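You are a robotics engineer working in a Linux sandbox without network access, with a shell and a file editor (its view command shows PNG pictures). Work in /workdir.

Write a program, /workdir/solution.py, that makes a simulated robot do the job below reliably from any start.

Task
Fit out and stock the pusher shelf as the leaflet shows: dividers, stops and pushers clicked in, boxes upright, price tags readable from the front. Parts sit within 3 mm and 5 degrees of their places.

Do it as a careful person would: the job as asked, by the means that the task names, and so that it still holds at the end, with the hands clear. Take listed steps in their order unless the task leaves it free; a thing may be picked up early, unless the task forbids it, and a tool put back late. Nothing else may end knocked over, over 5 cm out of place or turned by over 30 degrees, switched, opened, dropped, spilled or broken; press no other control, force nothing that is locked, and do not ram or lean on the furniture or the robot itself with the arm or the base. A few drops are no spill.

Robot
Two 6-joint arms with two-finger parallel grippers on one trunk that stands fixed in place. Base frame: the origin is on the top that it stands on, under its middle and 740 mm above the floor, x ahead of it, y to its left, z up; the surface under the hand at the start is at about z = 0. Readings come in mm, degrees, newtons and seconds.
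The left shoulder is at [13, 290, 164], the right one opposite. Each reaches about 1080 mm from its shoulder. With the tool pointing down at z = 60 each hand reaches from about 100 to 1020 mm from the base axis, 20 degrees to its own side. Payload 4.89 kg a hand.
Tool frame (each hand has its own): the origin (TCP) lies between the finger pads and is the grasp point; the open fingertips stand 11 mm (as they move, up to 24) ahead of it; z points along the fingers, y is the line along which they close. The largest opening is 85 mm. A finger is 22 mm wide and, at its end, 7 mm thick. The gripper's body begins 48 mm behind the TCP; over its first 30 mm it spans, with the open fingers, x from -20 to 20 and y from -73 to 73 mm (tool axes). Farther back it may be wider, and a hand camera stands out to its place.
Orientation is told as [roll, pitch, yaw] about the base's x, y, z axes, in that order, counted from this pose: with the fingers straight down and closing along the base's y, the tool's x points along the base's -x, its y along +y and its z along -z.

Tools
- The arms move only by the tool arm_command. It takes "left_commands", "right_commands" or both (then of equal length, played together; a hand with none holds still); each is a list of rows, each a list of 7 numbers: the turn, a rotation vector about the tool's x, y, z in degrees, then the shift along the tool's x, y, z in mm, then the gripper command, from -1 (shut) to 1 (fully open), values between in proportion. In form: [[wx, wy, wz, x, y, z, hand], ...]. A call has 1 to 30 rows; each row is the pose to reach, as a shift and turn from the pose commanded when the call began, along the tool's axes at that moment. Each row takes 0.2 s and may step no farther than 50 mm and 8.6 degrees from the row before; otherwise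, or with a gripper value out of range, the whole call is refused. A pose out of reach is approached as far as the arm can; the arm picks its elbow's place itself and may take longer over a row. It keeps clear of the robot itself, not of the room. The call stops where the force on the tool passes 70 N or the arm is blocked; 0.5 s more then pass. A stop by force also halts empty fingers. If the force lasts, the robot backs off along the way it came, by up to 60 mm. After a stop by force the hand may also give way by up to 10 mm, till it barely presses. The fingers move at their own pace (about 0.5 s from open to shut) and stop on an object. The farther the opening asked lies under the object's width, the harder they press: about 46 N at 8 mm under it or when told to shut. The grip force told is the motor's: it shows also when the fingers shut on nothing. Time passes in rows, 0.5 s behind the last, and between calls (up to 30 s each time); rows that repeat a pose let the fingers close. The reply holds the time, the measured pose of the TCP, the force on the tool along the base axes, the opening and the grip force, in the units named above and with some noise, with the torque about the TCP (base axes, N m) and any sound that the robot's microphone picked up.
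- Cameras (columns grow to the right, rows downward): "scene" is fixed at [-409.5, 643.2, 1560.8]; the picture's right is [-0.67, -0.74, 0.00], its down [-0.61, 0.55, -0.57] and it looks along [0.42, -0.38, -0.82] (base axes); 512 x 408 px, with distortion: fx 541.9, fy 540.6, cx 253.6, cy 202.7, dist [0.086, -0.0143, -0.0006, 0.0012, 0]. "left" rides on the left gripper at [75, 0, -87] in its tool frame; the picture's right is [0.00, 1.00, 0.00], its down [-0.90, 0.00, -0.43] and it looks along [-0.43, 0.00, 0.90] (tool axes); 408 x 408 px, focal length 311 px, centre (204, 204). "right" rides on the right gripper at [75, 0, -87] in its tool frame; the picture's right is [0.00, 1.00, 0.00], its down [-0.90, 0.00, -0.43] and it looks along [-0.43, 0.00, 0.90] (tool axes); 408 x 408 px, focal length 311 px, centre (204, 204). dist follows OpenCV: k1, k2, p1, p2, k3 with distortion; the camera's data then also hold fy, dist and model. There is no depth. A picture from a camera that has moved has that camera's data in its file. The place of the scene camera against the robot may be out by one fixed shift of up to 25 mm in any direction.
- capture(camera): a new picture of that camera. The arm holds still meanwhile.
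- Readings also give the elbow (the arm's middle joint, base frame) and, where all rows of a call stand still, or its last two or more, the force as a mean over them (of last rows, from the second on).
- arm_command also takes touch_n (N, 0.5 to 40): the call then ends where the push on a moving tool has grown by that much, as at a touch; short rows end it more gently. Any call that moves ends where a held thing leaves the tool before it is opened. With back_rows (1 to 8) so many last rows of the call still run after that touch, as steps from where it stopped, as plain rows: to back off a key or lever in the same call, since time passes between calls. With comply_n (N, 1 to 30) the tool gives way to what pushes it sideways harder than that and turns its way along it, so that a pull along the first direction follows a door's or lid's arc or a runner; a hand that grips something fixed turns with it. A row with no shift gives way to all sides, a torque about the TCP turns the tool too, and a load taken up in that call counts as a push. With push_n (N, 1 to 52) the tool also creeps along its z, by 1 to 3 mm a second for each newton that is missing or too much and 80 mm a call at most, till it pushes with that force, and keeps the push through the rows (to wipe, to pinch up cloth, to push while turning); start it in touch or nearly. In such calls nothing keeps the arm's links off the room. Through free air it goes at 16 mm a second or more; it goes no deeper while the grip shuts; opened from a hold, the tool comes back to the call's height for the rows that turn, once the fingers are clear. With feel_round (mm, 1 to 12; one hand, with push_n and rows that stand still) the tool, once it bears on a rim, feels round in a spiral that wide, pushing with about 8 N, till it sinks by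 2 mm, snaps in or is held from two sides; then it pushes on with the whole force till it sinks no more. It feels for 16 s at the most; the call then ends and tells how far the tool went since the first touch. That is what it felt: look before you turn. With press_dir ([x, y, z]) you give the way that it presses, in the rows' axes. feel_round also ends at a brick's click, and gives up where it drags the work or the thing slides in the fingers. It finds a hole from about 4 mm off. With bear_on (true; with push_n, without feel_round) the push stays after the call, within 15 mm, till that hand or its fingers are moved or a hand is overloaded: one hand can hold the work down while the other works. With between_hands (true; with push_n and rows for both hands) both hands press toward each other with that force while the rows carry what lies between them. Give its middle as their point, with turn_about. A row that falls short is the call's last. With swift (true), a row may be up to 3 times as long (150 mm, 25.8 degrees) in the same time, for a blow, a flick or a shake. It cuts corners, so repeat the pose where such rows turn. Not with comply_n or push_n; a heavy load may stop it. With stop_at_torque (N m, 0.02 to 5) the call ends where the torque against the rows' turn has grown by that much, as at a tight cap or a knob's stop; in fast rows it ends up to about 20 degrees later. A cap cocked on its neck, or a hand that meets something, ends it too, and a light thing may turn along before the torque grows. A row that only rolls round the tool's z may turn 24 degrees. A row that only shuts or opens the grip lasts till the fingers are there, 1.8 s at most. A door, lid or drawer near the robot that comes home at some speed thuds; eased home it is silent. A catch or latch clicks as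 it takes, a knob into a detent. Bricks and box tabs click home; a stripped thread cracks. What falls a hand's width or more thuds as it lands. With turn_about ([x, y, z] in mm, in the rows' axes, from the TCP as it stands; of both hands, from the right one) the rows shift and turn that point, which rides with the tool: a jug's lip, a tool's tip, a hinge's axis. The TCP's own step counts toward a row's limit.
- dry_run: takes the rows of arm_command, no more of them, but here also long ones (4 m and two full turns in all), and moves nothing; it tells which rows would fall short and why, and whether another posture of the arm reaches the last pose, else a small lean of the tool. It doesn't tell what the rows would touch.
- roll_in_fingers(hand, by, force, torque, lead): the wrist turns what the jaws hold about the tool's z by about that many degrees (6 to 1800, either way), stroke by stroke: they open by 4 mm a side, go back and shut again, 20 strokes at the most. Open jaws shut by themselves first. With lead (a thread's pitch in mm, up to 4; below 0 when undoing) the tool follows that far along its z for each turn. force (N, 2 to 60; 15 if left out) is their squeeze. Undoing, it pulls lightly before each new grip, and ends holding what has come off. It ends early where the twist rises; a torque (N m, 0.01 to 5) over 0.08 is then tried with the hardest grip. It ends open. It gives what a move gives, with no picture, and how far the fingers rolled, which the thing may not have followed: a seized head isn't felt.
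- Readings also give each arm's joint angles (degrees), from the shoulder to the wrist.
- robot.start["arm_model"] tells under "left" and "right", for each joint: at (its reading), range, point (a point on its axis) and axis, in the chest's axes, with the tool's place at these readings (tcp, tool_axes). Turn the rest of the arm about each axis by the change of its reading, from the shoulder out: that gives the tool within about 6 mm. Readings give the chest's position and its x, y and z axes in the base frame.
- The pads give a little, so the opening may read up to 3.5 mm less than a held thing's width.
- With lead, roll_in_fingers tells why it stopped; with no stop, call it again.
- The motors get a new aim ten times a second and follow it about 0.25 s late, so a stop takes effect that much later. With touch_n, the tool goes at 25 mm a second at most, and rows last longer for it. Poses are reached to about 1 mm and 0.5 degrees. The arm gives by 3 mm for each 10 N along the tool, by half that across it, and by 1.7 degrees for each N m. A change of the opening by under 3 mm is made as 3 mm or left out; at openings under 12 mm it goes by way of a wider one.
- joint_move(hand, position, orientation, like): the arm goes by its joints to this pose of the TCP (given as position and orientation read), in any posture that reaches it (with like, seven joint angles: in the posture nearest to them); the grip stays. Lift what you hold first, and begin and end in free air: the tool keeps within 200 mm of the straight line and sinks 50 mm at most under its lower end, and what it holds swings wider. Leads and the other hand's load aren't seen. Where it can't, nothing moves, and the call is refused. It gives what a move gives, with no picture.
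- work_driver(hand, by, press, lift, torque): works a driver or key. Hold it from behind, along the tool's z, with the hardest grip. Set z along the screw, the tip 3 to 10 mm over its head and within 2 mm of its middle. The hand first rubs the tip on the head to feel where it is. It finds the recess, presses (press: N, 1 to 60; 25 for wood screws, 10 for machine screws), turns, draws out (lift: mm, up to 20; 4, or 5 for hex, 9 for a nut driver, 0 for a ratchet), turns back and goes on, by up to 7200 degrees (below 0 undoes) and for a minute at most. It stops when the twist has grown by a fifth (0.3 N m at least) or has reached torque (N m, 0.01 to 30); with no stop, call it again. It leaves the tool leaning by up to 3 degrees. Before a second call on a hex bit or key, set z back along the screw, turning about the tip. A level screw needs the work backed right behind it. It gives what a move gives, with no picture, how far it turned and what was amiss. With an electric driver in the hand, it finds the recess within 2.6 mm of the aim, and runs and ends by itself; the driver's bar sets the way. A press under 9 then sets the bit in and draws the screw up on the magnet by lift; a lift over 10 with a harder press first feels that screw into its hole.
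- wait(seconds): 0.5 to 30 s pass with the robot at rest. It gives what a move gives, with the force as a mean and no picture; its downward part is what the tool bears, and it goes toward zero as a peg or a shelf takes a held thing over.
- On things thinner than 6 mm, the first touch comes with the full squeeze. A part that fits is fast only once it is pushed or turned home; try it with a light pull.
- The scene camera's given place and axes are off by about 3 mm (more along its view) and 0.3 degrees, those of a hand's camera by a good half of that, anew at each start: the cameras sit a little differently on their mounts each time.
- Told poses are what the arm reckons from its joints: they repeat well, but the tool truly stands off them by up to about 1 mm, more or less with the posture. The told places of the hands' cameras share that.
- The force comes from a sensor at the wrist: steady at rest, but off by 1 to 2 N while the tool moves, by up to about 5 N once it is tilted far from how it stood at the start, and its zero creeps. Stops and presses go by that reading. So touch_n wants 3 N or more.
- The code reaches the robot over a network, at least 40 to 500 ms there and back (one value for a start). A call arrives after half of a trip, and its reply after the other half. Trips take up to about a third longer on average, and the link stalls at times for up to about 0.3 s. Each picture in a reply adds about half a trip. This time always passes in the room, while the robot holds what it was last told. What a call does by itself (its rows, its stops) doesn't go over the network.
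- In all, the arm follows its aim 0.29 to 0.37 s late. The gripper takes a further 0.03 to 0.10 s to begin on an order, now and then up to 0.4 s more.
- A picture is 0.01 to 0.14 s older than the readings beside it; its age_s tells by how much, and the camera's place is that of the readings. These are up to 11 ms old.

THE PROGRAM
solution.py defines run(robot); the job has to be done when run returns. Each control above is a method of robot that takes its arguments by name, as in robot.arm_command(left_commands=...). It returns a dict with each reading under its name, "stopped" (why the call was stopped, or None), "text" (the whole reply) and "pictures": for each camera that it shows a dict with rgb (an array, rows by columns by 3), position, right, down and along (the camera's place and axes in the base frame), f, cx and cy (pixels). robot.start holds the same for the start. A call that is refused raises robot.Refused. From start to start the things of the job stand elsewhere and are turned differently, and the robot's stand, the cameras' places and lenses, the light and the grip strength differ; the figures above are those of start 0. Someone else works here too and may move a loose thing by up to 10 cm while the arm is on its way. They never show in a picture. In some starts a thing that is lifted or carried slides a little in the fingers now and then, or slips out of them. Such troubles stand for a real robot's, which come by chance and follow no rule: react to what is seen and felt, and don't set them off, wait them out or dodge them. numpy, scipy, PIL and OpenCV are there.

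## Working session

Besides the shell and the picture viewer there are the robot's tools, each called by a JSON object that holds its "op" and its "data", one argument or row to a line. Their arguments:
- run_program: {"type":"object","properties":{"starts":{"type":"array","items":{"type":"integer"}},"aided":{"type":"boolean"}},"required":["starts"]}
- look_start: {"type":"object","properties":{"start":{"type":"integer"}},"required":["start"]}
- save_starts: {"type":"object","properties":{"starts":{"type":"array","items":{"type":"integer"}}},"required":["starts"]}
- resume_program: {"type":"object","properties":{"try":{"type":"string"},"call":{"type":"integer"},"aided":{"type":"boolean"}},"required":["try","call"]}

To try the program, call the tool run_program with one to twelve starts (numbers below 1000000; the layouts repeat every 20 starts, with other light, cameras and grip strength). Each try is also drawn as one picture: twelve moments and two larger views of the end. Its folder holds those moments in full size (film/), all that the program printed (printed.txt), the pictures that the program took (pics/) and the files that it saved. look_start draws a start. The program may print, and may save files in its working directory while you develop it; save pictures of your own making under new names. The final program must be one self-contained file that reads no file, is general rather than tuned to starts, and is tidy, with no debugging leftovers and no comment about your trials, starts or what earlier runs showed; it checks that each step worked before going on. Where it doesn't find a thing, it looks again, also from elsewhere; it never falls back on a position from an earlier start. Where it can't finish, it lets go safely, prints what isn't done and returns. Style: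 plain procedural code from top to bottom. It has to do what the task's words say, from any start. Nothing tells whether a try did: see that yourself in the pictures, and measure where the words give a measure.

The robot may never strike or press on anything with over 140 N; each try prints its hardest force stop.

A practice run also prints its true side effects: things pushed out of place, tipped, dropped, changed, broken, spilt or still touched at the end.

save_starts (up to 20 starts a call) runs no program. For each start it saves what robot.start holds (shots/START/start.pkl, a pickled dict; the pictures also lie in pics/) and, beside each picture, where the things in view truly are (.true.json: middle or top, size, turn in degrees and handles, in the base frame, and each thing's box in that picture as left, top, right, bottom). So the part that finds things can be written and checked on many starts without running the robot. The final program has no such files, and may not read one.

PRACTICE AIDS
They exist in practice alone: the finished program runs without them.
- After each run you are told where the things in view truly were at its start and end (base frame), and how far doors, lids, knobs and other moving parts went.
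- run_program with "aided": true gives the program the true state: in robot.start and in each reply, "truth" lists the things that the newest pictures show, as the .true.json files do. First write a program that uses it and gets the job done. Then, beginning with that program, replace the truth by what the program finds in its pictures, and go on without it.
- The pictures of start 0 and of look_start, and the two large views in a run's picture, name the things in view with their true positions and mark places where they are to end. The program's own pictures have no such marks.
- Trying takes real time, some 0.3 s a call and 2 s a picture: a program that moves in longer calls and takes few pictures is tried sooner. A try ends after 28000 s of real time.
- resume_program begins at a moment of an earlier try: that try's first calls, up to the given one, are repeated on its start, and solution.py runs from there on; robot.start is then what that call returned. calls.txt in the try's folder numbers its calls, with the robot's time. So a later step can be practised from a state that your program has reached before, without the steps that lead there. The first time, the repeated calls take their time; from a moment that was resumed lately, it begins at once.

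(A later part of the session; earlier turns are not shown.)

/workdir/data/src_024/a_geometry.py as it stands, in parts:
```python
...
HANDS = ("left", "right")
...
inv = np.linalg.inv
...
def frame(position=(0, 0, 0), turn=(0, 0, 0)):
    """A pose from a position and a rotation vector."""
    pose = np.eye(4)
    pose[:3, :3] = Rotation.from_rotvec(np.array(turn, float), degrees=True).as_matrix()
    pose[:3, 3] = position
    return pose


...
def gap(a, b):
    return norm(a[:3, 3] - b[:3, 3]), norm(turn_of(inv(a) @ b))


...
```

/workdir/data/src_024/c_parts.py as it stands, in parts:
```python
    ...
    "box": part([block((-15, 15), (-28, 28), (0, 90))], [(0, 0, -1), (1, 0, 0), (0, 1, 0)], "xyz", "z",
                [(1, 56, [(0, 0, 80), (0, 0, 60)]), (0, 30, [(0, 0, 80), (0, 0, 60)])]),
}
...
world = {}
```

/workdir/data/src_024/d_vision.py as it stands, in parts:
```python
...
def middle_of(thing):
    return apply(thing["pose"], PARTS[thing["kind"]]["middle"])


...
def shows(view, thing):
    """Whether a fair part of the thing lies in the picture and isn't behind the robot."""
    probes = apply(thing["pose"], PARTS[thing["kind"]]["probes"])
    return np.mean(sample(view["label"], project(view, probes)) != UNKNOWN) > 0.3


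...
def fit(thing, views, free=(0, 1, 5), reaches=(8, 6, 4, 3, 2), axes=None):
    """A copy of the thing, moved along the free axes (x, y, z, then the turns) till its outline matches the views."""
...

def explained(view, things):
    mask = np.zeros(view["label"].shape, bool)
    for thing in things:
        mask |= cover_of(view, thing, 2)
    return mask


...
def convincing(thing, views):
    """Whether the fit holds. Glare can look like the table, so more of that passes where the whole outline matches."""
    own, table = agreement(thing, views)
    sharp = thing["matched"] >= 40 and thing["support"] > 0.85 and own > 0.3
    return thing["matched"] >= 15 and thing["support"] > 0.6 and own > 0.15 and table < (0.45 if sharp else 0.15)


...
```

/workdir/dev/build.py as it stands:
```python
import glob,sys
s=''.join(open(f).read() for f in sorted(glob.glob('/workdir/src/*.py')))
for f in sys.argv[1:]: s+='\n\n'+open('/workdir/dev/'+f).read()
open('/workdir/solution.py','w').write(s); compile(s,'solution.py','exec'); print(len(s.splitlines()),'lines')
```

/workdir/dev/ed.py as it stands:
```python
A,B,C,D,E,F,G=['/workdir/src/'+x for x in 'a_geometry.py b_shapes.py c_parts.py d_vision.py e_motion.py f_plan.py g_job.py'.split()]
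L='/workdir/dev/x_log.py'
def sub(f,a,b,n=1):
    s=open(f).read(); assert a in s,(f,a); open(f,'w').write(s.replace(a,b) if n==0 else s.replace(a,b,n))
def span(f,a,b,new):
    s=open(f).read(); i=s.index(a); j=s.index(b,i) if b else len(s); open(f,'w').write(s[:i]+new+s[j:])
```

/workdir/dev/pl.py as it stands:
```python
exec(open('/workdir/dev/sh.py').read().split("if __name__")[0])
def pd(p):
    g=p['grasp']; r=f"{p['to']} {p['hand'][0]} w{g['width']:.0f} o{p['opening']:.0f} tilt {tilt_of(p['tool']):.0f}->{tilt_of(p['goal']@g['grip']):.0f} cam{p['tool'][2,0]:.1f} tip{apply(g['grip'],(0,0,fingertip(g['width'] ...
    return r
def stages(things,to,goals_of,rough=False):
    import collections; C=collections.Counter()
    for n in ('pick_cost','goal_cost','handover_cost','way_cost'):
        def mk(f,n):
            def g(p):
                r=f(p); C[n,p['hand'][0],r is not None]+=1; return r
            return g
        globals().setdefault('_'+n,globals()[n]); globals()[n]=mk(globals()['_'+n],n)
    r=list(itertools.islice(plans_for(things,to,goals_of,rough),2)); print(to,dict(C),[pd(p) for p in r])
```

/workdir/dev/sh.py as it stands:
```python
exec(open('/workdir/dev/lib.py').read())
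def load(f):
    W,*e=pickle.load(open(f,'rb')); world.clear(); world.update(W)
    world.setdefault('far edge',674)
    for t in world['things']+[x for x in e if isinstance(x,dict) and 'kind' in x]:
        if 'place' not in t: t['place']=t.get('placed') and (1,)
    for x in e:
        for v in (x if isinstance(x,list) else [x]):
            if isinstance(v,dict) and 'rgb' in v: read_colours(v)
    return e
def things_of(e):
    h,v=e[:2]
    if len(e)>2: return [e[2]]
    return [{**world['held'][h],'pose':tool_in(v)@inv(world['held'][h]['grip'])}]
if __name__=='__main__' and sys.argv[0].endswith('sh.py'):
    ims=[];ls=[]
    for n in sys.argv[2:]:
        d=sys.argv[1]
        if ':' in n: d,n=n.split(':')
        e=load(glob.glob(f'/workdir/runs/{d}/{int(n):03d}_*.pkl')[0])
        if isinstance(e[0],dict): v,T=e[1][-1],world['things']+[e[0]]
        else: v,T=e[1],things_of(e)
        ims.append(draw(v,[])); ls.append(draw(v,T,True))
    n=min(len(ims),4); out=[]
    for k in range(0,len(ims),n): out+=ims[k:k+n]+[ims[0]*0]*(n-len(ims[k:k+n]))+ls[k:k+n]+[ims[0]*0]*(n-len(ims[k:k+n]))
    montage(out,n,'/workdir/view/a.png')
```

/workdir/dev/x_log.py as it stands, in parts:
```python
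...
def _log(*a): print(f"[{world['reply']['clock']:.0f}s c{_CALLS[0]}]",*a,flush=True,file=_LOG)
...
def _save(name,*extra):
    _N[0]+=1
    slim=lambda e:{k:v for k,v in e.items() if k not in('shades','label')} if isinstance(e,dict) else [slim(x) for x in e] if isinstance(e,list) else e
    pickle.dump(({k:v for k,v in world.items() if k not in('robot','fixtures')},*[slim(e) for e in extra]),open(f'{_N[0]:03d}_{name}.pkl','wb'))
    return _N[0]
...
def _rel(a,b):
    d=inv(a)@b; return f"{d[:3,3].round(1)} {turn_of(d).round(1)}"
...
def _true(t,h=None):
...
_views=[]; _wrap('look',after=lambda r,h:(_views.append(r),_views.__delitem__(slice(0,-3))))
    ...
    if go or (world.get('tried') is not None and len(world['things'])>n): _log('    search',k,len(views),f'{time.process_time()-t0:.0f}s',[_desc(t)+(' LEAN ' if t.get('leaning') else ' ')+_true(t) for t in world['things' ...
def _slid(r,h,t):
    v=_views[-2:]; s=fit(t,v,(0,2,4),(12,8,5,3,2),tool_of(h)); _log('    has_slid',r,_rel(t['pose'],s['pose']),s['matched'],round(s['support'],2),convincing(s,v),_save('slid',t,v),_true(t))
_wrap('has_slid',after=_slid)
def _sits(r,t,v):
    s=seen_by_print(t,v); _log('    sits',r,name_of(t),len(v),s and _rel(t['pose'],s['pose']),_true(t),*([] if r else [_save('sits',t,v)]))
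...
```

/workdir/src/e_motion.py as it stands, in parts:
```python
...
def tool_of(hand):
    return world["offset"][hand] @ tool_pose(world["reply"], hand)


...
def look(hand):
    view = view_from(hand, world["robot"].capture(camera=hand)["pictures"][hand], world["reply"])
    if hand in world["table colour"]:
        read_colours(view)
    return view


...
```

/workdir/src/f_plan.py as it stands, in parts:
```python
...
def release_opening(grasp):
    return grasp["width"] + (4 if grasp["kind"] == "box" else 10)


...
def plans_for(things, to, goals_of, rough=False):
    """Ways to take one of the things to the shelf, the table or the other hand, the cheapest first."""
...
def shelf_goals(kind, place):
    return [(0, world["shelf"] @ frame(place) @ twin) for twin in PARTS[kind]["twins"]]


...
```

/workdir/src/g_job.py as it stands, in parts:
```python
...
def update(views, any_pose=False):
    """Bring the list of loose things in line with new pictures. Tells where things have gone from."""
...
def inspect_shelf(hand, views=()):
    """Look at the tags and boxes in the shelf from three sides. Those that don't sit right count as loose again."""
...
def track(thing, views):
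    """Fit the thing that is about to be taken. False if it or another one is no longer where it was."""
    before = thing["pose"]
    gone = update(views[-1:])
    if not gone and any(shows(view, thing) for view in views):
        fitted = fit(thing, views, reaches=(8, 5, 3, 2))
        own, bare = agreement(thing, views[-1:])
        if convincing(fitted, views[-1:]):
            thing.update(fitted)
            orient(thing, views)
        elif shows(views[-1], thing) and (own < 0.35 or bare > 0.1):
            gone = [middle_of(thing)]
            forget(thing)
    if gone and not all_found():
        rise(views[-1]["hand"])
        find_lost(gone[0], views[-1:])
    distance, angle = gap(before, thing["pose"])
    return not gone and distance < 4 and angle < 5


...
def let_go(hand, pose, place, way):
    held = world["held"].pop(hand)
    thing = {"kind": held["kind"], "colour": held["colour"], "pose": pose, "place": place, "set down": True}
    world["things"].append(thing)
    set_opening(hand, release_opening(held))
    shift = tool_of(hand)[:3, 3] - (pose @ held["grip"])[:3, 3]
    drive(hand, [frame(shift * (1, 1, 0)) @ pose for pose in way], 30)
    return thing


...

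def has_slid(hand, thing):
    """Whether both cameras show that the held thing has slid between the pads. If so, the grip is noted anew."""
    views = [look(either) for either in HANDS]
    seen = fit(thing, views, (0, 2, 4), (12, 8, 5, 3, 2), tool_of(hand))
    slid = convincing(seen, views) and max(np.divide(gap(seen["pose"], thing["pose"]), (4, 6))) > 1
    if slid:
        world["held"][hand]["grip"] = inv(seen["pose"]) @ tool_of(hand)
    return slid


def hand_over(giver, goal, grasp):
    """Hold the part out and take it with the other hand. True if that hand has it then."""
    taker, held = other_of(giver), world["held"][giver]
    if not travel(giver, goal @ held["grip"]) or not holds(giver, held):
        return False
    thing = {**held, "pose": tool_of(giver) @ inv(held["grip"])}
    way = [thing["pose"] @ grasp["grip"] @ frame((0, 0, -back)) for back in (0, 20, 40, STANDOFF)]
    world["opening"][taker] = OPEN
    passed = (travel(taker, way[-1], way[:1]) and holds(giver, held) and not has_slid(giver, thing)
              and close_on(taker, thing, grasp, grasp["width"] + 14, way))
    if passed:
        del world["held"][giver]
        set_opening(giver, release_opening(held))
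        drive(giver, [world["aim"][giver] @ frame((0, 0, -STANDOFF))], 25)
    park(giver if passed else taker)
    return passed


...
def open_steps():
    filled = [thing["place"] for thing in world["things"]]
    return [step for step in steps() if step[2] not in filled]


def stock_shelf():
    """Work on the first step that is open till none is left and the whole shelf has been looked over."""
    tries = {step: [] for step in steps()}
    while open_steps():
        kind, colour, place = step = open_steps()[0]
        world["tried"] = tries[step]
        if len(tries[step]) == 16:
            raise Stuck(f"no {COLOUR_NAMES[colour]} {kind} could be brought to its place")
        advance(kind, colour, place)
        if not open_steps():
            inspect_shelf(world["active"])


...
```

```bash
cd /workdir; export OMP_NUM_THREADS=1 OPENBLAS_NUM_THREADS=1; cat > /tmp/e2.py <<'E'
exec(open('/workdir/dev/ed.py').read())
sub(D,'''def explained(view, things):''','''def refit(thing, views):
    """The thing fitted anew. A flat part that lies is tried end for end as well, since its outline is much the same either way."""
    flat, middle = thing["kind"] in ("stop", "divider") and thing["pose"][2, 2] < 0.5, frame(middle_of(thing))
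    poses = [middle @ frame(turn=(0, 0, yaw)) @ inv(middle) @ thing["pose"] for yaw in (0, 180)[:1 + flat]]
    return max((fit({**thing, "pose": pose}, views, reaches=(8, 5, 3, 2)) for pose in poses), key=lambda fitted: fitted["matched"])


def explained(view, things):''')
sub(D,'''                    world["things"].append(thing)
''','''                    world["things"].append({**thing, "glimpsed": sum(shows(view, thing) for view in views) < 2})
''')
sub(G,'''        fitted = fit(thing, views, reaches=(8, 5, 3, 2))
''','''        fitted = refit(thing, views)
''')
sub(G,'''(own < 0.35 or bare > 0.1):''','''(own < 0.35 or bare > 0.1 or thing.get("glimpsed")):''')
span(G,'def has_slid(','def hand_over(','''def slide_of(hand, thing):
    """How far (mm or degrees) both cameras show the held thing to have slid between the pads. Its pose and grip are noted anew."""
    views = [look(either) for either in HANDS]
    seen = fit(thing, views, (0, 2, 4), (12, 8, 5, 3, 2), tool_of(hand))
    slide = max(gap(seen["pose"], thing["pose"]))
    if slide < 4 or not convincing(seen, views):
        return 0
    thing["pose"], world["held"][hand]["grip"] = seen["pose"], inv(seen["pose"]) @ tool_of(hand)
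    return slide


''')
sub(G,'''and not has_slid(giver, thing)''','''and slide_of(giver, thing) < 10''')
sub(C,'''[(1, 56, [(0, 0, 80), (0, 0, 60)])''','''[(1, 56, [(0, 0, 84), (0, 0, 80), (0, 0, 60)])''')
sub(F,'''(4 if grasp["kind"] == "box" else 10)''','''(3 if grasp["kind"] == "box" else 10)''')
span(L,'def _slid(','def _sits(','''_slide_of=slide_of
def slide_of(h,t):
    t0=dict(t); r=_slide_of(h,t)
    v=_views[-2:]; s=fit(t0,v,(0,2,4),(12,8,5,3,2),tool_of(h)); _log('    has_slid',round(r,1),_rel(t0['pose'],s['pose']),s['matched'],round(s['support'],2),convincing(s,v),_save('slid',t0,v),_true(t))
    return r
''')
E
python3 /tmp/e2.py; cat > dev/t36.py <<'E'
exec(open('/workdir/dev/pl.py').read())
t,V=load(glob.glob(f'/workdir/runs/025_start48/*_sits.pkl')[0]); world['failed']=[];world['refused']=[];world['tried']=[]
world['things']=[t for t in world['things'] if t['kind']!='pusher']
b=[t for t in world['things'] if t['kind']=='box' and t['place'][:2]==(6,0)][0]; place=b['place']
b.update(place=None,pose=frame((340,-400,0),(0,0,20)))
for p in itertools.islice(plans_for([b],'shelf',lambda t,h:shelf_goals('box',place)),6): print(pd(p))
E
python3 dev/t36.py
```

```text
shelf r w56 o68 tilt 0->0 cam-0.0 tip[ 0  0 83] way[[0, 0, 155]] room97 c3.3
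shelf r w56 o68 tilt 0->0 cam0.0 tip[ 0  0 83] way[[0, 0, 155]] room97 c3.3
shelf r w56 o68 tilt 8->8 cam0.1 tip[ 0  0 83] way[[0, 0, 155]] room122 c3.3
shelf r w56 o68 tilt 8->8 cam-0.1 tip[ 0  0 83] way[[0, 0, 155]] room122 c3.3
shelf r w56 o68 tilt 8->8 cam-0.1 tip[ 0  0 83] way[[0, 0, 155]] room71 c3.4
shelf r w56 o68 tilt 8->8 cam0.1 tip[ 0  0 83] way[[0, 0, 155]] room71 c3.4
```

```bash
cd /workdir; cat > /tmp/e3.py <<'E'
exec(open('/workdir/dev/ed.py').read())
sub(G,'''        if not open_steps():
            inspect_shelf(world["active"])''','''        if not open_steps() or (kind, open_steps()[0][0]) == ("box", "pusher"):
            inspect_shelf(world["active"])''')
sub(G,'''"""Work on the first step that is open till none is left and the whole shelf has been looked over."""''','''"""Work on the first step that is open till none is left. The shelf is looked over before the pushers go in, and at the end."""''')
E
python3 /tmp/e3.py; python3 dev/build.py x_log.py
```

```text
1976 lines
```

{"op": "run_program", "data": {
  "starts": [45,50,52,53,54,56,59,60,61,62,67,75]
}}

```text
start 45: the program ran to its end; ended at 1426 s after 914 calls; force stops 1, the hardest at 70 N; side effects: none; picture: runs/026_start45/film.png
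truly, at the start (base frame, mm): mini zip bag box middle [325.0, -287.0, 45.0], turned -92.0 degrees; mini zip bag box middle [408.0, -279.0, 45.0], turned -75.0 degrees; red price tag middle [179.0, -386.0, 8.0], turned 169.0 degrees; ice cube bag box middle [286.0, -432.0, 45.0], turned 24.0 degrees; ice cube bag box middle [437.0, -411.0, 45.0], turned -88.0 degrees; blue price tag middle [193.0, -168.0, 8.0], turned -99.0 degrees; bag clip box middle [300.0, -209.0, 45.0], turned -63.0 degrees; bag clip box middle [367.0, -196.0, 45.0], turned -98.0 degrees; green price tag middle [90.0, -236.0, 8.0], turned -110.0 degrees; shelf divider middle [135.0, 203.0, 27.0], turned -6.0 degrees; shelf divider middle [221.0, 199.0, 27.0], turned -29.0 degrees; shelf divider middle [330.0, 261.0, 27.0], turned -8.0 degrees; shelf divider middle [403.0, 251.0, 27.0], turned 12.0 degrees; front stop middle [220.0, 448.0, 6.0], turned -172.0 degrees; lane pusher middle [223.0, 355.0, 18.0], turned -165.0 degrees; front stop middle [376.0, 383.0, 18.0], turned -24.0 degrees
truly, at the end (base frame, mm): mini zip bag box middle [296.0, 75.0, 73.0], turned -90.0 degrees; mini zip bag box middle [329.0, 74.0, 73.0], turned -90.0 degrees; red price tag middle [232.0, 73.0, 30.0], turned -90.0 degrees; ice cube bag box middle [295.0, 3.0, 73.0], turned 90.0 degrees; ice cube bag box middle [329.0, 3.0, 73.0], turned -90.0 degrees; blue price tag middle [232.0, 2.0, 30.0], turned -90.0 degrees; bag clip box middle [328.0, -69.0, 73.0], turned -90.0 degrees; bag clip box middle [296.0, -71.0, 73.0], turned -90.0 degrees; green price tag middle [232.0, -70.0, 30.0], turned -90.0 degrees; shelf divider middle [349.0, 110.0, 49.0], turned -90.0 degrees; shelf divider middle [349.0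, -106.0, 49.0], turned -90.0 degrees; shelf divider middle [349.0, -34.0, 49.0], turned -90.0 degrees; shelf divider middle [349.0, 38.0, 49.0], turned 90.0 degrees; front stop middle [277.0, -70.0, 40.0], turned 90.0 degrees; lane pusher middle [370.0, -70.0, 55.0], turned -90.0 degrees; front stop middle [277.0, 74.0, 40.0], turned -90.0 degrees

start 50: the program ran to its end; ended at 910 s after 537 calls; force stops 0; side effects: none; picture: runs/026_start50/film.png
truly, at the start (base frame, mm): mini zip bag box middle [304.0, -326.0, 45.0], turned -94.0 degrees; mini zip bag box middle [490.0, -287.0, 45.0], turned -116.0 degrees; red price tag middle [182.0, -462.0, 8.0], turned -94.0 degrees; ice cube bag box middle [418.0, -342.0, 45.0], turned -95.0 degrees; ice cube bag box middle [414.0, -418.0, 45.0], turned -68.0 degrees; blue price tag middle [154.0, -226.0, 8.0], turned -76.0 degrees; bag clip box middle [276.0, -239.0, 45.0], turned -93.0 degrees; bag clip box middle [374.0, -259.0, 45.0], turned 31.0 degrees; green price tag middle [282.0, -397.0, 8.0], turned -26.0 degrees; shelf divider middle [143.0, 90.0, 27.0], turned 1.0 degrees; shelf divider middle [217.0, 209.0, 27.0], turned -18.0 degrees; shelf divider middle [302.0, 205.0, 27.0], turned -4.0 degrees; shelf divider middle [417.0, 178.0, 27.0], turned -15.0 degrees; front stop middle [321.0, 462.0, 6.0], turned 155.0 degrees; lane pusher middle [123.0, 313.0, 33.0], turned -58.0 degrees; front stop middle [361.0, 333.0, 18.0], turned -9.0 degrees
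truly, at the end (base frame, mm): mini zip bag box middle [298.0, 24.0, 73.0], turned -90.0 degrees; mini zip bag box middle [330.0, 24.0, 73.0], turned -91.0 degrees; red price tag middle [232.0, 24.0, 30.0], turned -90.0 degrees; ice cube bag box middle [329.0, -47.0, 73.0], turned -90.0 degrees; ice cube bag box middle [297.0, -48.0, 73.0], turned -90.0 degrees; blue price tag middle [232.0, -48.0, 30.0], turned -90.0 degrees; bag clip box middle [297.0, -120.0, 73.0], turned -90.0 degrees; bag clip box middle [330.0, -120.0, 73.0], turned 90.0 degrees; green price tag middle [233.0, -120.0, 30.0], turned -90.0 degrees; shelf divider middle [349.0, 60.0, 49.0], turned 90.0 degrees; shelf divider middle [349.0, -156.0, 49.0], turned -90.0 degrees; shelf divider middle [349.0, -12.0, 49.0], turned -90.0 degrees; shelf divider middle [349.0, -84.0, 49.0], turned -90.0 degrees; front stop middle [277.0, -120.0, 40.0], turned -90.0 degrees; lane pusher middle [370.0, -120.0, 55.0], turned -90.0 degrees; front stop middle [277.0, 24.0, 40.0], turned -90.0 degrees

start 52: the program ran to its end; ended at 1143 s after 637 calls; force stops 0; side effects: none; picture: runs/026_start52/film.png
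truly, at the start (base frame, mm): mini zip bag box middle [306.0, -346.0, 45.0], turned -74.0 degrees; mini zip bag box middle [386.0, -354.0, 45.0], turned -126.0 degrees; red price tag middle [150.0, -340.0, 8.0], turned -70.0 degrees; ice cube bag box middle [284.0, -458.0, 45.0], turned -106.0 degrees; ice cube bag box middle [492.0, -421.0, 45.0], turned -102.0 degrees; blue price tag middle [126.0, -144.0, 8.0], turned -82.0 degrees; bag clip box middle [294.0, -245.0, 45.0], turned -27.0 degrees; bag clip box middle [417.0, -237.0, 45.0], turned -161.0 degrees; green price tag middle [132.0, -260.0, 8.0], turned -73.0 degrees; shelf divider middle [165.0, 142.0, 27.0], turned 11.0 degrees; shelf divider middle [257.0, 212.0, 27.0], turned 17.0 degrees; shelf divider middle [322.0, 217.0, 27.0], turned -6.0 degrees; shelf divider middle [417.0, 197.0, 27.0], turned -9.0 degrees; front stop middle [211.0, 422.0, 18.0], turned 28.0 degrees; lane pusher middle [133.0, 271.0, 33.0], turned -114.0 degrees; front stop middle [300.0, 431.0, 18.0], turned 23.0 degrees
truly, at the end (base frame, mm): mini zip bag box middle [329.0, 24.0, 73.0], turned -90.0 degrees; mini zip bag box middle [297.0, 24.0, 73.0], turned -90.0 degrees; red price tag middle [232.0, 25.0, 30.0], turned -90.0 degrees; ice cube bag box middle [329.0, -48.0, 73.0], turned -90.0 degrees; ice cube bag box middle [296.0, -47.0, 73.0], turned -90.0 degrees; blue price tag middle [232.0, -48.0, 30.0], turned -90.0 degrees; bag clip box middle [329.0, -121.0, 73.0], turned -90.0 degrees; bag clip box middle [296.0, -120.0, 73.0], turned -90.0 degrees; green price tag middle [232.0, -120.0, 30.0], turned -90.0 degrees; shelf divider middle [349.0, -156.0, 49.0], turned 90.0 degrees; shelf divider middle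 [349.0, 60.0, 49.0], turned 90.0 degrees; shelf divider middle [349.0, -84.0, 49.0], turned -90.0 degrees; shelf divider middle [349.0, -12.0, 49.0], turned -90.0 degrees; front stop middle [277.0, -120.0, 40.0], turned 90.0 degrees; lane pusher middle [370.0, -120.0, 55.0], turned -90.0 degrees; front stop middle [277.0, -48.0, 40.0], turned 90.0 degrees
The white divider slipped out of the left hand.

start 53: the program ran to its end; ended at 1142 s after 671 calls; force stops 0; side effects: none; picture: runs/026_start53/film.png
truly, at the start (base frame, mm): mini zip bag box middle [155.0, -169.0, 45.0], turned -130.0 degrees; mini zip bag box middle [395.0, -250.0, 45.0], turned -78.0 degrees; red price tag middle [141.0, -264.0, 8.0], turned -98.0 degrees; ice cube bag box middle [299.0, -290.0, 45.0], turned -104.0 degrees; ice cube bag box middle [363.0, -370.0, 45.0], turned 53.0 degrees; blue price tag middle [141.0, -48.0, 8.0], turned -81.0 degrees; bag clip box middle [307.0, -199.0, 45.0], turned -99.0 degrees; bag clip box middle [391.0, -141.0, 45.0], turned -89.0 degrees; green price tag middle [249.0, -149.0, 8.0], turned -110.0 degrees; shelf divider middle [99.0, 182.0, 27.0], turned -33.0 degrees; shelf divider middle [222.0, 269.0, 27.0], turned -36.0 degrees; shelf divider middle [324.0, 301.0, 27.0], turned -4.0 degrees; shelf divider middle [416.0, 280.0, 27.0], turned -3.0 degrees; lane pusher middle [234.0, 428.0, 18.0], turned -171.0 degrees; front stop middle [318.0, 541.0, 6.0], turned -16.0 degrees; lane pusher middle [299.0, 437.0, 33.0], turned -90.0 degrees
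truly, at the end (base frame, mm): mini zip bag box middle [297.0, 123.0, 73.0], turned -90.0 degrees; mini zip bag box middle [329.0, 124.0, 73.0], turned -90.0 degrees; red price tag middle [232.0, 124.0, 30.0], turned -90.0 degrees; ice cube bag box middle [297.0, 52.0, 73.0], turned -90.0 degrees; ice cube bag box middle [330.0, 53.0, 73.0], turned 90.0 degrees; blue price tag middle [232.0, 53.0, 30.0], turned -90.0 degrees; bag clip box middle [296.0, -19.0, 73.0], turned -90.0 degrees; bag clip box middle [330.0, -19.0, 73.0], turned -90.0 degrees; green price tag middle [232.0, -19.0, 30.0], turned -90.0 degrees; shelf divider middle [349.0, 16.0, 49.0], turned -90.0 degrees; shelf divider middle [349.0, 88.0, 49.0], turned -90.0 degrees; shelf divider middle [349.0, 160.0, 49.0], turned 90.0 degrees; shelf divider middle [349.0, -56.0, 49.0], turned -90.0 degrees; front stop middle [277.0, 52.0, 40.0], turned 90.0 degrees; lane pusher middle [370.0, -20.0, 55.0], turned -90.0 degrees; front stop middle [277.0, -20.0, 40.0], turned -90.0 degrees
The white divider slipped out of the left hand.
The white divider slipped out of the right hand.

start 54: the program ran to its end; ended at 1118 s after 570 calls; force stops 0; side effects: none; picture: runs/026_start54/film.png
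truly, at the start (base frame, mm): mini zip bag box middle [307.0, -357.0, 45.0], turned 168.0 degrees; mini zip bag box middle [428.0, -351.0, 45.0], turned -115.0 degrees; ice cube bag box middle [323.0, -438.0, 45.0], turned -101.0 degrees; ice cube bag box middle [432.0, -429.0, 45.0], turned -127.0 degrees; blue price tag middle [106.0, -195.0, 8.0], turned -118.0 degrees; bag clip box middle [299.0, -263.0, 45.0], turned -98.0 degrees; bag clip box middle [377.0, -273.0, 45.0], turned -90.0 degrees; green price tag middle [186.0, -279.0, 8.0], turned 7.0 degrees; shelf divider middle [128.0, 112.0, 27.0], turned 30.0 degrees; shelf divider middle [237.0, 187.0, 27.0], turned 27.0 degrees; shelf divider middle [326.0, 190.0, 27.0], turned -7.0 degrees; shelf divider middle [395.0, 195.0, 27.0], turned -13.0 degrees; front stop middle [162.0, 351.0, 18.0], turned -10.0 degrees; lane pusher middle [118.0, 235.0, 33.0], turned -52.0 degrees; front stop middle [190.0, 298.0, 18.0], turned -10.0 degrees; lane pusher middle [286.0, 349.0, 33.0], turned -88.0 degrees
truly, at the end (base frame, mm): mini zip bag box middle [328.0, 24.0, 73.0], turned 90.0 degrees; mini zip bag box middle [297.0, 24.0, 73.0], turned -90.0 degrees; red price tag middle [232.0, 24.0, 30.0], turned -90.0 degrees; ice cube bag box middle [297.0, -48.0, 73.0], turned -90.0 degrees; ice cube bag box middle [329.0, -48.0, 73.0], turned -90.0 degrees; blue price tag middle [232.0, -48.0, 30.0], turned -90.0 degrees; bag clip box middle [329.0, -120.0, 73.0], turned -90.0 degrees; bag clip box middle [296.0, -120.0, 73.0], turned -90.0 degrees; green price tag middle [233.0, -120.0, 30.0], turned -90.0 degrees; shelf divider middle [349.0, -84.0, 49.0], turned 90.0 degrees; shelf divider middle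 [349.0, -156.0, 49.0], turned 90.0 degrees; shelf divider middle [349.0, 60.0, 49.0], turned -90.0 degrees; shelf divider middle [349.0, -12.0, 49.0], turned -90.0 degrees; front stop middle [277.0, -120.0, 40.0], turned -90.0 degrees; lane pusher middle [370.0, -48.0, 55.0], turned -90.0 degrees; front stop middle [277.0, -48.0, 40.0], turned -90.0 degrees

start 56: the program ran to its end; ended at 1376 s after 917 calls; force stops 0; side effects: none; picture: runs/026_start56/film.png
truly, at the start (base frame, mm): mini zip bag box middle [311.0, -246.0, 45.0], turned 175.0 degrees; mini zip bag box middle [455.0, -157.0, 45.0], turned -121.0 degrees; ice cube bag box middle [309.0, -324.0, 45.0], turned -113.0 degrees; ice cube bag box middle [457.0, -333.0, 45.0], turned -92.0 degrees; blue price tag middle [207.0, -154.0, 8.0], turned -111.0 degrees; bag clip box middle [308.0, -181.0, 45.0], turned -97.0 degrees; bag clip box middle [389.0, -123.0, 45.0], turned -105.0 degrees; green price tag middle [231.0, -293.0, 8.0], turned -77.0 degrees; shelf divider middle [204.0, 225.0, 27.0], turned -25.0 degrees; shelf divider middle [271.0, 288.0, 27.0], turned 0.0 degrees; shelf divider middle [330.0, 304.0, 27.0], turned 5.0 degrees; shelf divider middle [383.0, 280.0, 27.0], turned 9.0 degrees; front stop middle [139.0, 510.0, 18.0], turned -5.0 degrees; lane pusher middle [209.0, 379.0, 18.0], turned -7.0 degrees; front stop middle [234.0, 465.0, 6.0], turned 123.0 degrees; lane pusher middle [304.0, 429.0, 33.0], turned -89.0 degrees
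truly, at the end (base frame, mm): mini zip bag box middle [330.0, 124.0, 73.0], turned 91.0 degrees; mini zip bag box middle [296.0, 125.0, 73.0], turned -90.0 degrees; red price tag middle [233.0, 123.0, 30.0], turned -90.0 degrees; ice cube bag box middle [329.0, 51.0, 73.0], turned -90.0 degrees; ice cube bag box middle [297.0, 52.0, 73.0], turned -90.0 degrees; blue price tag middle [232.0, 53.0, 30.0], turned -90.0 degrees; bag clip box middle [330.0, -21.0, 73.0], turned -90.0 degrees; bag clip box middle [296.0, -20.0, 73.0], turned -90.0 degrees; green price tag middle [232.0, -21.0, 30.0], turned -90.0 degrees; shelf divider middle [349.0, 88.0, 49.0], turned -90.0 degrees; shelf divider middle [349.0, 160.0, 49.0], turned -90.0 degrees; shelf divider middle [349.0, 16.0, 49.0], turned 90.0 degrees; shelf divider middle [349.0, -56.0, 49.0], turned 90.0 degrees; front stop middle [277.0, -20.0, 40.0], turned 90.0 degrees; lane pusher middle [370.0, -20.0, 55.0], turned -90.0 degrees; front stop middle [277.0, 52.0, 40.0], turned 90.0 degrees
The white divider slipped out of the left hand.
The orange stop slipped out of the left hand.

start 59: the program ran to its end; ended at 1016 s after 540 calls; force stops 0; side effects: none; picture: runs/026_start59/film.png
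truly, at the start (base frame, mm): mini zip bag box middle [287.0, -332.0, 45.0], turned -75.0 degrees; mini zip bag box middle [403.0, -348.0, 45.0], turned -97.0 degrees; red price tag middle [347.0, -345.0, 8.0], turned -89.0 degrees; ice cube bag box middle [283.0, -457.0, 45.0], turned -55.0 degrees; ice cube bag box middle [421.0, -450.0, 45.0], turned 65.0 degrees; blue price tag middle [111.0, -163.0, 8.0], turned -84.0 degrees; bag clip box middle [312.0, -244.0, 45.0], turned -69.0 degrees; bag clip box middle [411.0, -260.0, 45.0], turned -82.0 degrees; green price tag middle [117.0, -295.0, 8.0], turned -87.0 degrees; shelf divider middle [123.0, 89.0, 27.0], turned -9.0 degrees; shelf divider middle [240.0, 200.0, 5.0], turned 6.0 degrees; shelf divider middle [334.0, 213.0, 5.0], turned 13.0 degrees; shelf divider middle [456.0, 203.0, 27.0], turned -13.0 degrees; front stop middle [202.0, 377.0, 18.0], turned 3.0 degrees; front stop middle [387.0, 437.0, 18.0], turned 2.0 degrees; lane pusher middle [268.0, 345.0, 33.0], turned -75.0 degrees
truly, at the end (base frame, mm): mini zip bag box middle [297.0, 23.0, 73.0], turned -90.0 degrees; mini zip bag box middle [329.0, 23.0, 73.0], turned -90.0 degrees; red price tag middle [232.0, 24.0, 30.0], turned -89.0 degrees; ice cube bag box middle [329.0, -49.0, 73.0], turned -90.0 degrees; ice cube bag box middle [296.0, -49.0, 73.0], turned 90.0 degrees; blue price tag middle [232.0, -48.0, 30.0], turned -90.0 degrees; bag clip box middle [329.0, -121.0, 73.0], turned -90.0 degrees; bag clip box middle [297.0, -121.0, 73.0], turned -90.0 degrees; green price tag middle [231.0, -120.0, 30.0], turned -90.0 degrees; shelf divider middle [349.0, -84.0, 49.0], turned -90.0 degrees; shelf divider middle [349.0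, 60.0, 49.0], turned 90.0 degrees; shelf divider middle [349.0, -12.0, 49.0], turned 90.0 degrees; shelf divider middle [349.0, -156.0, 49.0], turned -90.0 degrees; front stop middle [277.0, -120.0, 40.0], turned 90.0 degrees; lane pusher middle [370.0, -120.0, 55.0], turned -90.0 degrees; front stop middle [277.0, 24.0, 40.0], turned 90.0 degrees

start 60: the program ran to its end; ended at 819 s after 503 calls; force stops 0; side effects: push clip0 broken; picture: runs/026_start60/film.png
truly, at the start (base frame, mm): mini zip bag box middle [281.0, -316.0, 45.0], turned -99.0 degrees; mini zip bag box middle [458.0, -319.0, 45.0], turned -152.0 degrees; red price tag middle [255.0, -480.0, 8.0], turned -62.0 degrees; ice cube bag box middle [368.0, -343.0, 45.0], turned 179.0 degrees; ice cube bag box middle [477.0, -429.0, 45.0], turned -71.0 degrees; bag clip box middle [286.0, -239.0, 45.0], turned -49.0 degrees; bag clip box middle [414.0, -228.0, 45.0], turned -86.0 degrees; green price tag middle [334.0, -403.0, 8.0], turned -93.0 degrees; shelf divider middle [113.0, 114.0, 27.0], turned 31.0 degrees; shelf divider middle [202.0, 207.0, 27.0], turned -5.0 degrees; shelf divider middle [303.0, 220.0, 27.0], turned -4.0 degrees; shelf divider middle [420.0, 188.0, 27.0], turned -14.0 degrees; front stop middle [164.0, 338.0, 18.0], turned -28.0 degrees; lane pusher middle [233.0, 346.0, 18.0], turned 29.0 degrees; front stop middle [439.0, 311.0, 18.0], turned -6.0 degrees; lane pusher middle [299.0, 337.0, 33.0], turned -90.0 degrees
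truly, at the end (base frame, mm): mini zip bag box middle [297.0, 25.0, 73.0], turned -90.0 degrees; mini zip bag box middle [331.0, 24.0, 73.0], turned 90.0 degrees; red price tag middle [232.0, 24.0, 30.0], turned -90.0 degrees; ice cube bag box middle [330.0, -49.0, 73.0], turned 90.0 degrees; ice cube bag box middle [297.0, -48.0, 73.0], turned -90.0 degrees; blue price tag middle [232.0, -48.0, 30.0], turned -90.0 degrees; bag clip box middle [329.0, -120.0, 73.0], turned -90.0 degrees; bag clip box middle [297.0, -120.0, 73.0], turned -90.0 degrees; green price tag middle [233.0, -120.0, 30.0], turned -90.0 degrees; shelf divider middle [349.0, 60.0, 49.0], turned 90.0 degrees; shelf divider middle [349.0, -12.0, 49.0], turned -90.0 degrees; shelf divider middle [349.0, -156.0, 49.0], turned -90.0 degrees; shelf divider middle [349.0, -84.0, 49.0], turned -90.0 degrees; front stop middle [277.0, -120.0, 40.0], turned -90.0 degrees; lane pusher middle [370.0, -120.0, 55.0], turned -90.0 degrees; front stop middle [277.0, -48.0, 40.0], turned -90.0 degrees

start 61: the program ran to its end; ended at 933 s after 502 calls; force stops 0; side effects: none; picture: runs/026_start61/film.png
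truly, at the start (base frame, mm): mini zip bag box middle [298.0, -329.0, 45.0], turned -168.0 degrees; mini zip bag box middle [439.0, -241.0, 45.0], turned -78.0 degrees; red price tag middle [209.0, -407.0, 8.0], turned 143.0 degrees; ice cube bag box middle [308.0, -461.0, 45.0], turned -95.0 degrees; ice cube bag box middle [425.0, -337.0, 45.0], turned -60.0 degrees; blue price tag middle [122.0, -208.0, 8.0], turned -145.0 degrees; bag clip box middle [317.0, -253.0, 45.0], turned -106.0 degrees; bag clip box middle [373.0, -243.0, 45.0], turned -87.0 degrees; green price tag middle [204.0, -329.0, 8.0], turned -154.0 degrees; shelf divider middle [128.0, 135.0, 27.0], turned 3.0 degrees; shelf divider middle [227.0, 182.0, 27.0], turned -13.0 degrees; shelf divider middle [293.0, 195.0, 27.0], turned -8.0 degrees; shelf divider middle [400.0, 186.0, 27.0], turned 31.0 degrees; front stop middle [290.0, 442.0, 18.0], turned 4.0 degrees; lane pusher middle [122.0, 294.0, 18.0], turned 159.0 degrees; front stop middle [355.0, 294.0, 18.0], turned 25.0 degrees
truly, at the end (base frame, mm): mini zip bag box middle [296.0, 25.0, 73.0], turned -90.0 degrees; mini zip bag box middle [329.0, 24.0, 73.0], turned -90.0 degrees; red price tag middle [232.0, 25.0, 30.0], turned -90.0 degrees; ice cube bag box middle [296.0, -48.0, 73.0], turned -90.0 degrees; ice cube bag box middle [329.0, -48.0, 73.0], turned -90.0 degrees; blue price tag middle [232.0, -48.0, 30.0], turned -90.0 degrees; bag clip box middle [329.0, -120.0, 73.0], turned -90.0 degrees; bag clip box middle [296.0, -120.0, 73.0], turned -90.0 degrees; green price tag middle [232.0, -119.0, 30.0], turned -90.0 degrees; shelf divider middle [349.0, 60.0, 49.0], turned 90.0 degrees; shelf divider middle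 [349.0, -156.0, 49.0], turned -90.0 degrees; shelf divider middle [349.0, -84.0, 49.0], turned -90.0 degrees; shelf divider middle [349.0, -12.0, 49.0], turned 90.0 degrees; front stop middle [277.0, -120.0, 40.0], turned 90.0 degrees; lane pusher middle [370.0, -120.0, 55.0], turned -89.0 degrees; front stop middle [277.0, -48.0, 40.0], turned 90.0 degrees

start 62: the program ran to its end; ended at 855 s after 529 calls; force stops 0; side effects: none; picture: runs/026_start62/film.png
truly, at the start (base frame, mm): mini zip bag box middle [296.0, -250.0, 45.0], turned -84.0 degrees; mini zip bag box middle [476.0, -129.0, 45.0], turned -72.0 degrees; red price tag middle [324.0, -392.0, 8.0], turned -66.0 degrees; ice cube bag box middle [166.0, -296.0, 45.0], turned -78.0 degrees; ice cube bag box middle [480.0, -256.0, 45.0], turned -119.0 degrees; bag clip box middle [308.0, -146.0, 45.0], turned -84.0 degrees; bag clip box middle [402.0, -150.0, 45.0], turned -140.0 degrees; shelf divider middle [130.0, 252.0, 27.0], turned -13.0 degrees; shelf divider middle [276.0, 295.0, 27.0], turned 10.0 degrees; shelf divider middle [404.0, 277.0, 27.0], turned 7.0 degrees; lane pusher middle [211.0, 435.0, 33.0], turned -105.0 degrees; front stop middle [330.0, 503.0, 18.0], turned 1.0 degrees; lane pusher middle [278.0, 415.0, 33.0], turned -89.0 degrees; leaflet middle [630.0, 35.0, 133.0], turned -92.0 degrees
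truly, at the end (base frame, mm): mini zip bag box middle [294.0, 123.0, 73.0], turned -90.0 degrees; mini zip bag box middle [327.0, 124.0, 73.0], turned 90.0 degrees; red price tag middle [231.0, 125.0, 30.0], turned -90.0 degrees; ice cube bag box middle [330.0, 53.0, 73.0], turned -90.0 degrees; ice cube bag box middle [296.0, 53.0, 73.0], turned -90.0 degrees; blue price tag middle [232.0, 52.0, 30.0], turned -90.0 degrees; bag clip box middle [329.0, -20.0, 73.0], turned -91.0 degrees; bag clip box middle [296.0, -19.0, 73.0], turned -90.0 degrees; green price tag middle [232.0, -21.0, 30.0], turned -90.0 degrees; shelf divider middle [349.0, 160.0, 49.0], turned -90.0 degrees; shelf divider middle [349.0, 88.0, 49.0], turned 90.0 degrees; shelf divider middle [349.0, -56.0, 49.0], turned -90.0 degrees; shelf divider middle [349.0, 16.0, 49.0], turned 90.0 degrees; front stop middle [277.0, -20.0, 40.0], turned -90.0 degrees; lane pusher middle [370.0, -20.0, 55.0], turned -90.0 degrees; front stop middle [277.0, 52.0, 40.0], turned 90.0 degrees

start 67: the program ran to its end; ended at 1432 s after 750 calls; force stops 0; side effects: none; picture: runs/026_start67/film.png
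truly, at the start (base frame, mm): mini zip bag box middle [291.0, -384.0, 45.0], turned -76.0 degrees; mini zip bag box middle [464.0, -379.0, 45.0], turned -82.0 degrees; ice cube bag box middle [321.0, -545.0, 45.0], turned -88.0 degrees; ice cube bag box middle [440.0, -462.0, 45.0], turned -2.0 degrees; blue price tag middle [160.0, -252.0, 8.0], turned -77.0 degrees; bag clip box middle [278.0, -304.0, 45.0], turned -84.0 degrees; bag clip box middle [400.0, -303.0, 45.0], turned -64.0 degrees; green price tag middle [238.0, -430.0, 8.0], turned -95.0 degrees; shelf divider middle [126.0, 34.0, 27.0], turned 12.0 degrees; shelf divider middle [228.0, 154.0, 27.0], turned 35.0 degrees; shelf divider middle [332.0, 139.0, 5.0], turned -174.0 degrees; shelf divider middle [389.0, 160.0, 27.0], turned 2.0 degrees; front stop middle [202.0, 310.0, 6.0], turned 6.0 degrees; lane pusher middle [135.0, 266.0, 33.0], turned -89.0 degrees; front stop middle [292.0, 389.0, 18.0], turned 2.0 degrees; lane pusher middle [307.0, 279.0, 33.0], turned -101.0 degrees
truly, at the end (base frame, mm): mini zip bag box middle [297.0, -26.0, 73.0], turned -90.0 degrees; mini zip bag box middle [330.0, -27.0, 73.0], turned -90.0 degrees; red price tag middle [232.0, -26.0, 30.0], turned -90.0 degrees; ice cube bag box middle [297.0, -98.0, 73.0], turned -90.0 degrees; ice cube bag box middle [330.0, -98.0, 73.0], turned -90.0 degrees; blue price tag middle [232.0, -98.0, 30.0], turned -90.0 degrees; bag clip box middle [297.0, -169.0, 73.0], turned -90.0 degrees; bag clip box middle [330.0, -171.0, 73.0], turned -90.0 degrees; green price tag middle [232.0, -169.0, 30.0], turned -90.0 degrees; shelf divider middle [349.0, -62.0, 49.0], turned 90.0 degrees; shelf divider middle [349.0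, -206.0, 49.0], turned 90.0 degrees; shelf divider middle [349.0, 10.0, 49.0], turned 90.0 degrees; shelf divider middle [349.0, -134.0, 49.0], turned 90.0 degrees; front stop middle [277.0, -170.0, 40.0], turned 90.0 degrees; lane pusher middle [370.0, -170.0, 55.0], turned -90.0 degrees; front stop middle [277.0, -26.0, 40.0], turned 90.0 degrees
The red tag slipped out of the right hand.
The red tag slipped out of the left hand.

start 75: the program ran to its end; ended at 1096 s after 644 calls; force stops 0; side effects: none; picture: runs/026_start75/film.png
truly, at the start (base frame, mm): mini zip bag box middle [301.0, -349.0, 45.0], turned -99.0 degrees; mini zip bag box middle [451.0, -301.0, 45.0], turned -69.0 degrees; red price tag middle [185.0, -425.0, 8.0], turned 86.0 degrees; ice cube bag box middle [429.0, -468.0, 45.0], turned -75.0 degrees; ice cube bag box middle [394.0, -387.0, 45.0], turned -93.0 degrees; bag clip box middle [286.0, -253.0, 45.0], turned -114.0 degrees; bag clip box middle [375.0, -231.0, 45.0], turned -37.0 degrees; shelf divider middle [168.0, 172.0, 27.0], turned -20.0 degrees; shelf divider middle [255.0, 205.0, 27.0], turned 7.0 degrees; shelf divider middle [311.0, 199.0, 27.0], turned 7.0 degrees; shelf divider middle [390.0, 223.0, 5.0], turned -19.0 degrees; front stop middle [270.0, 451.0, 18.0], turned 29.0 degrees; lane pusher middle [140.0, 307.0, 33.0], turned -97.0 degrees; front stop middle [310.0, 406.0, 18.0], turned 8.0 degrees; lane pusher middle [253.0, 330.0, 33.0], turned -60.0 degrees; front stop middle [389.0, 414.0, 6.0], turned -1.0 degrees
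truly, at the end (base frame, mm): mini zip bag box middle [296.0, 24.0, 73.0], turned -90.0 degrees; mini zip bag box middle [330.0, 25.0, 73.0], turned -89.0 degrees; red price tag middle [233.0, 24.0, 30.0], turned -90.0 degrees; ice cube bag box middle [329.0, -48.0, 73.0], turned -90.0 degrees; ice cube bag box middle [296.0, -48.0, 73.0], turned -90.0 degrees; blue price tag middle [232.0, -48.0, 30.0], turned -90.0 degrees; bag clip box middle [330.0, -120.0, 73.0], turned -90.0 degrees; bag clip box middle [296.0, -121.0, 73.0], turned -90.0 degrees; green price tag middle [233.0, -120.0, 30.0], turned -90.0 degrees; shelf divider middle [349.0, -84.0, 49.0], turned -90.0 degrees; shelf divider middle [349.0, -12.0, 49.0], turned 90.0 degrees; shelf divider middle [349.0, -156.0, 49.0], turned 90.0 degrees; shelf divider middle [349.0, 60.0, 49.0], turned 90.0 degrees; front stop middle [277.0, -48.0, 40.0], turned 90.0 degrees; lane pusher middle [370.0, -48.0, 55.0], turned -90.0 degrees; front stop middle [277.0, 24.0, 40.0], turned 90.0 degrees
The orange stop slipped out of the left hand.
The orange stop slipped out of the left hand.
The red box slipped out of the right hand.
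```

```bash
cd /workdir; ls runs | tail -15; grep -n -i "crack\|heard" runs/026_start60/log.txt | head -40; cat runs/026_start60/printed.txt | tail -20
```

```text
025_start55
025_start57
025_start58
026_start45
026_start50
026_start52
026_start53
026_start54
026_start56
026_start59
026_start60
026_start61
026_start62
026_start67
026_start75
8:      heard snap
16:      heard snap
24:      heard snap
32:      heard snap
61:      heard snap
69:      heard snap
77:      heard snap
111:      heard crack
138:      heard snap
146:      heard snap
160:      heard snap
```

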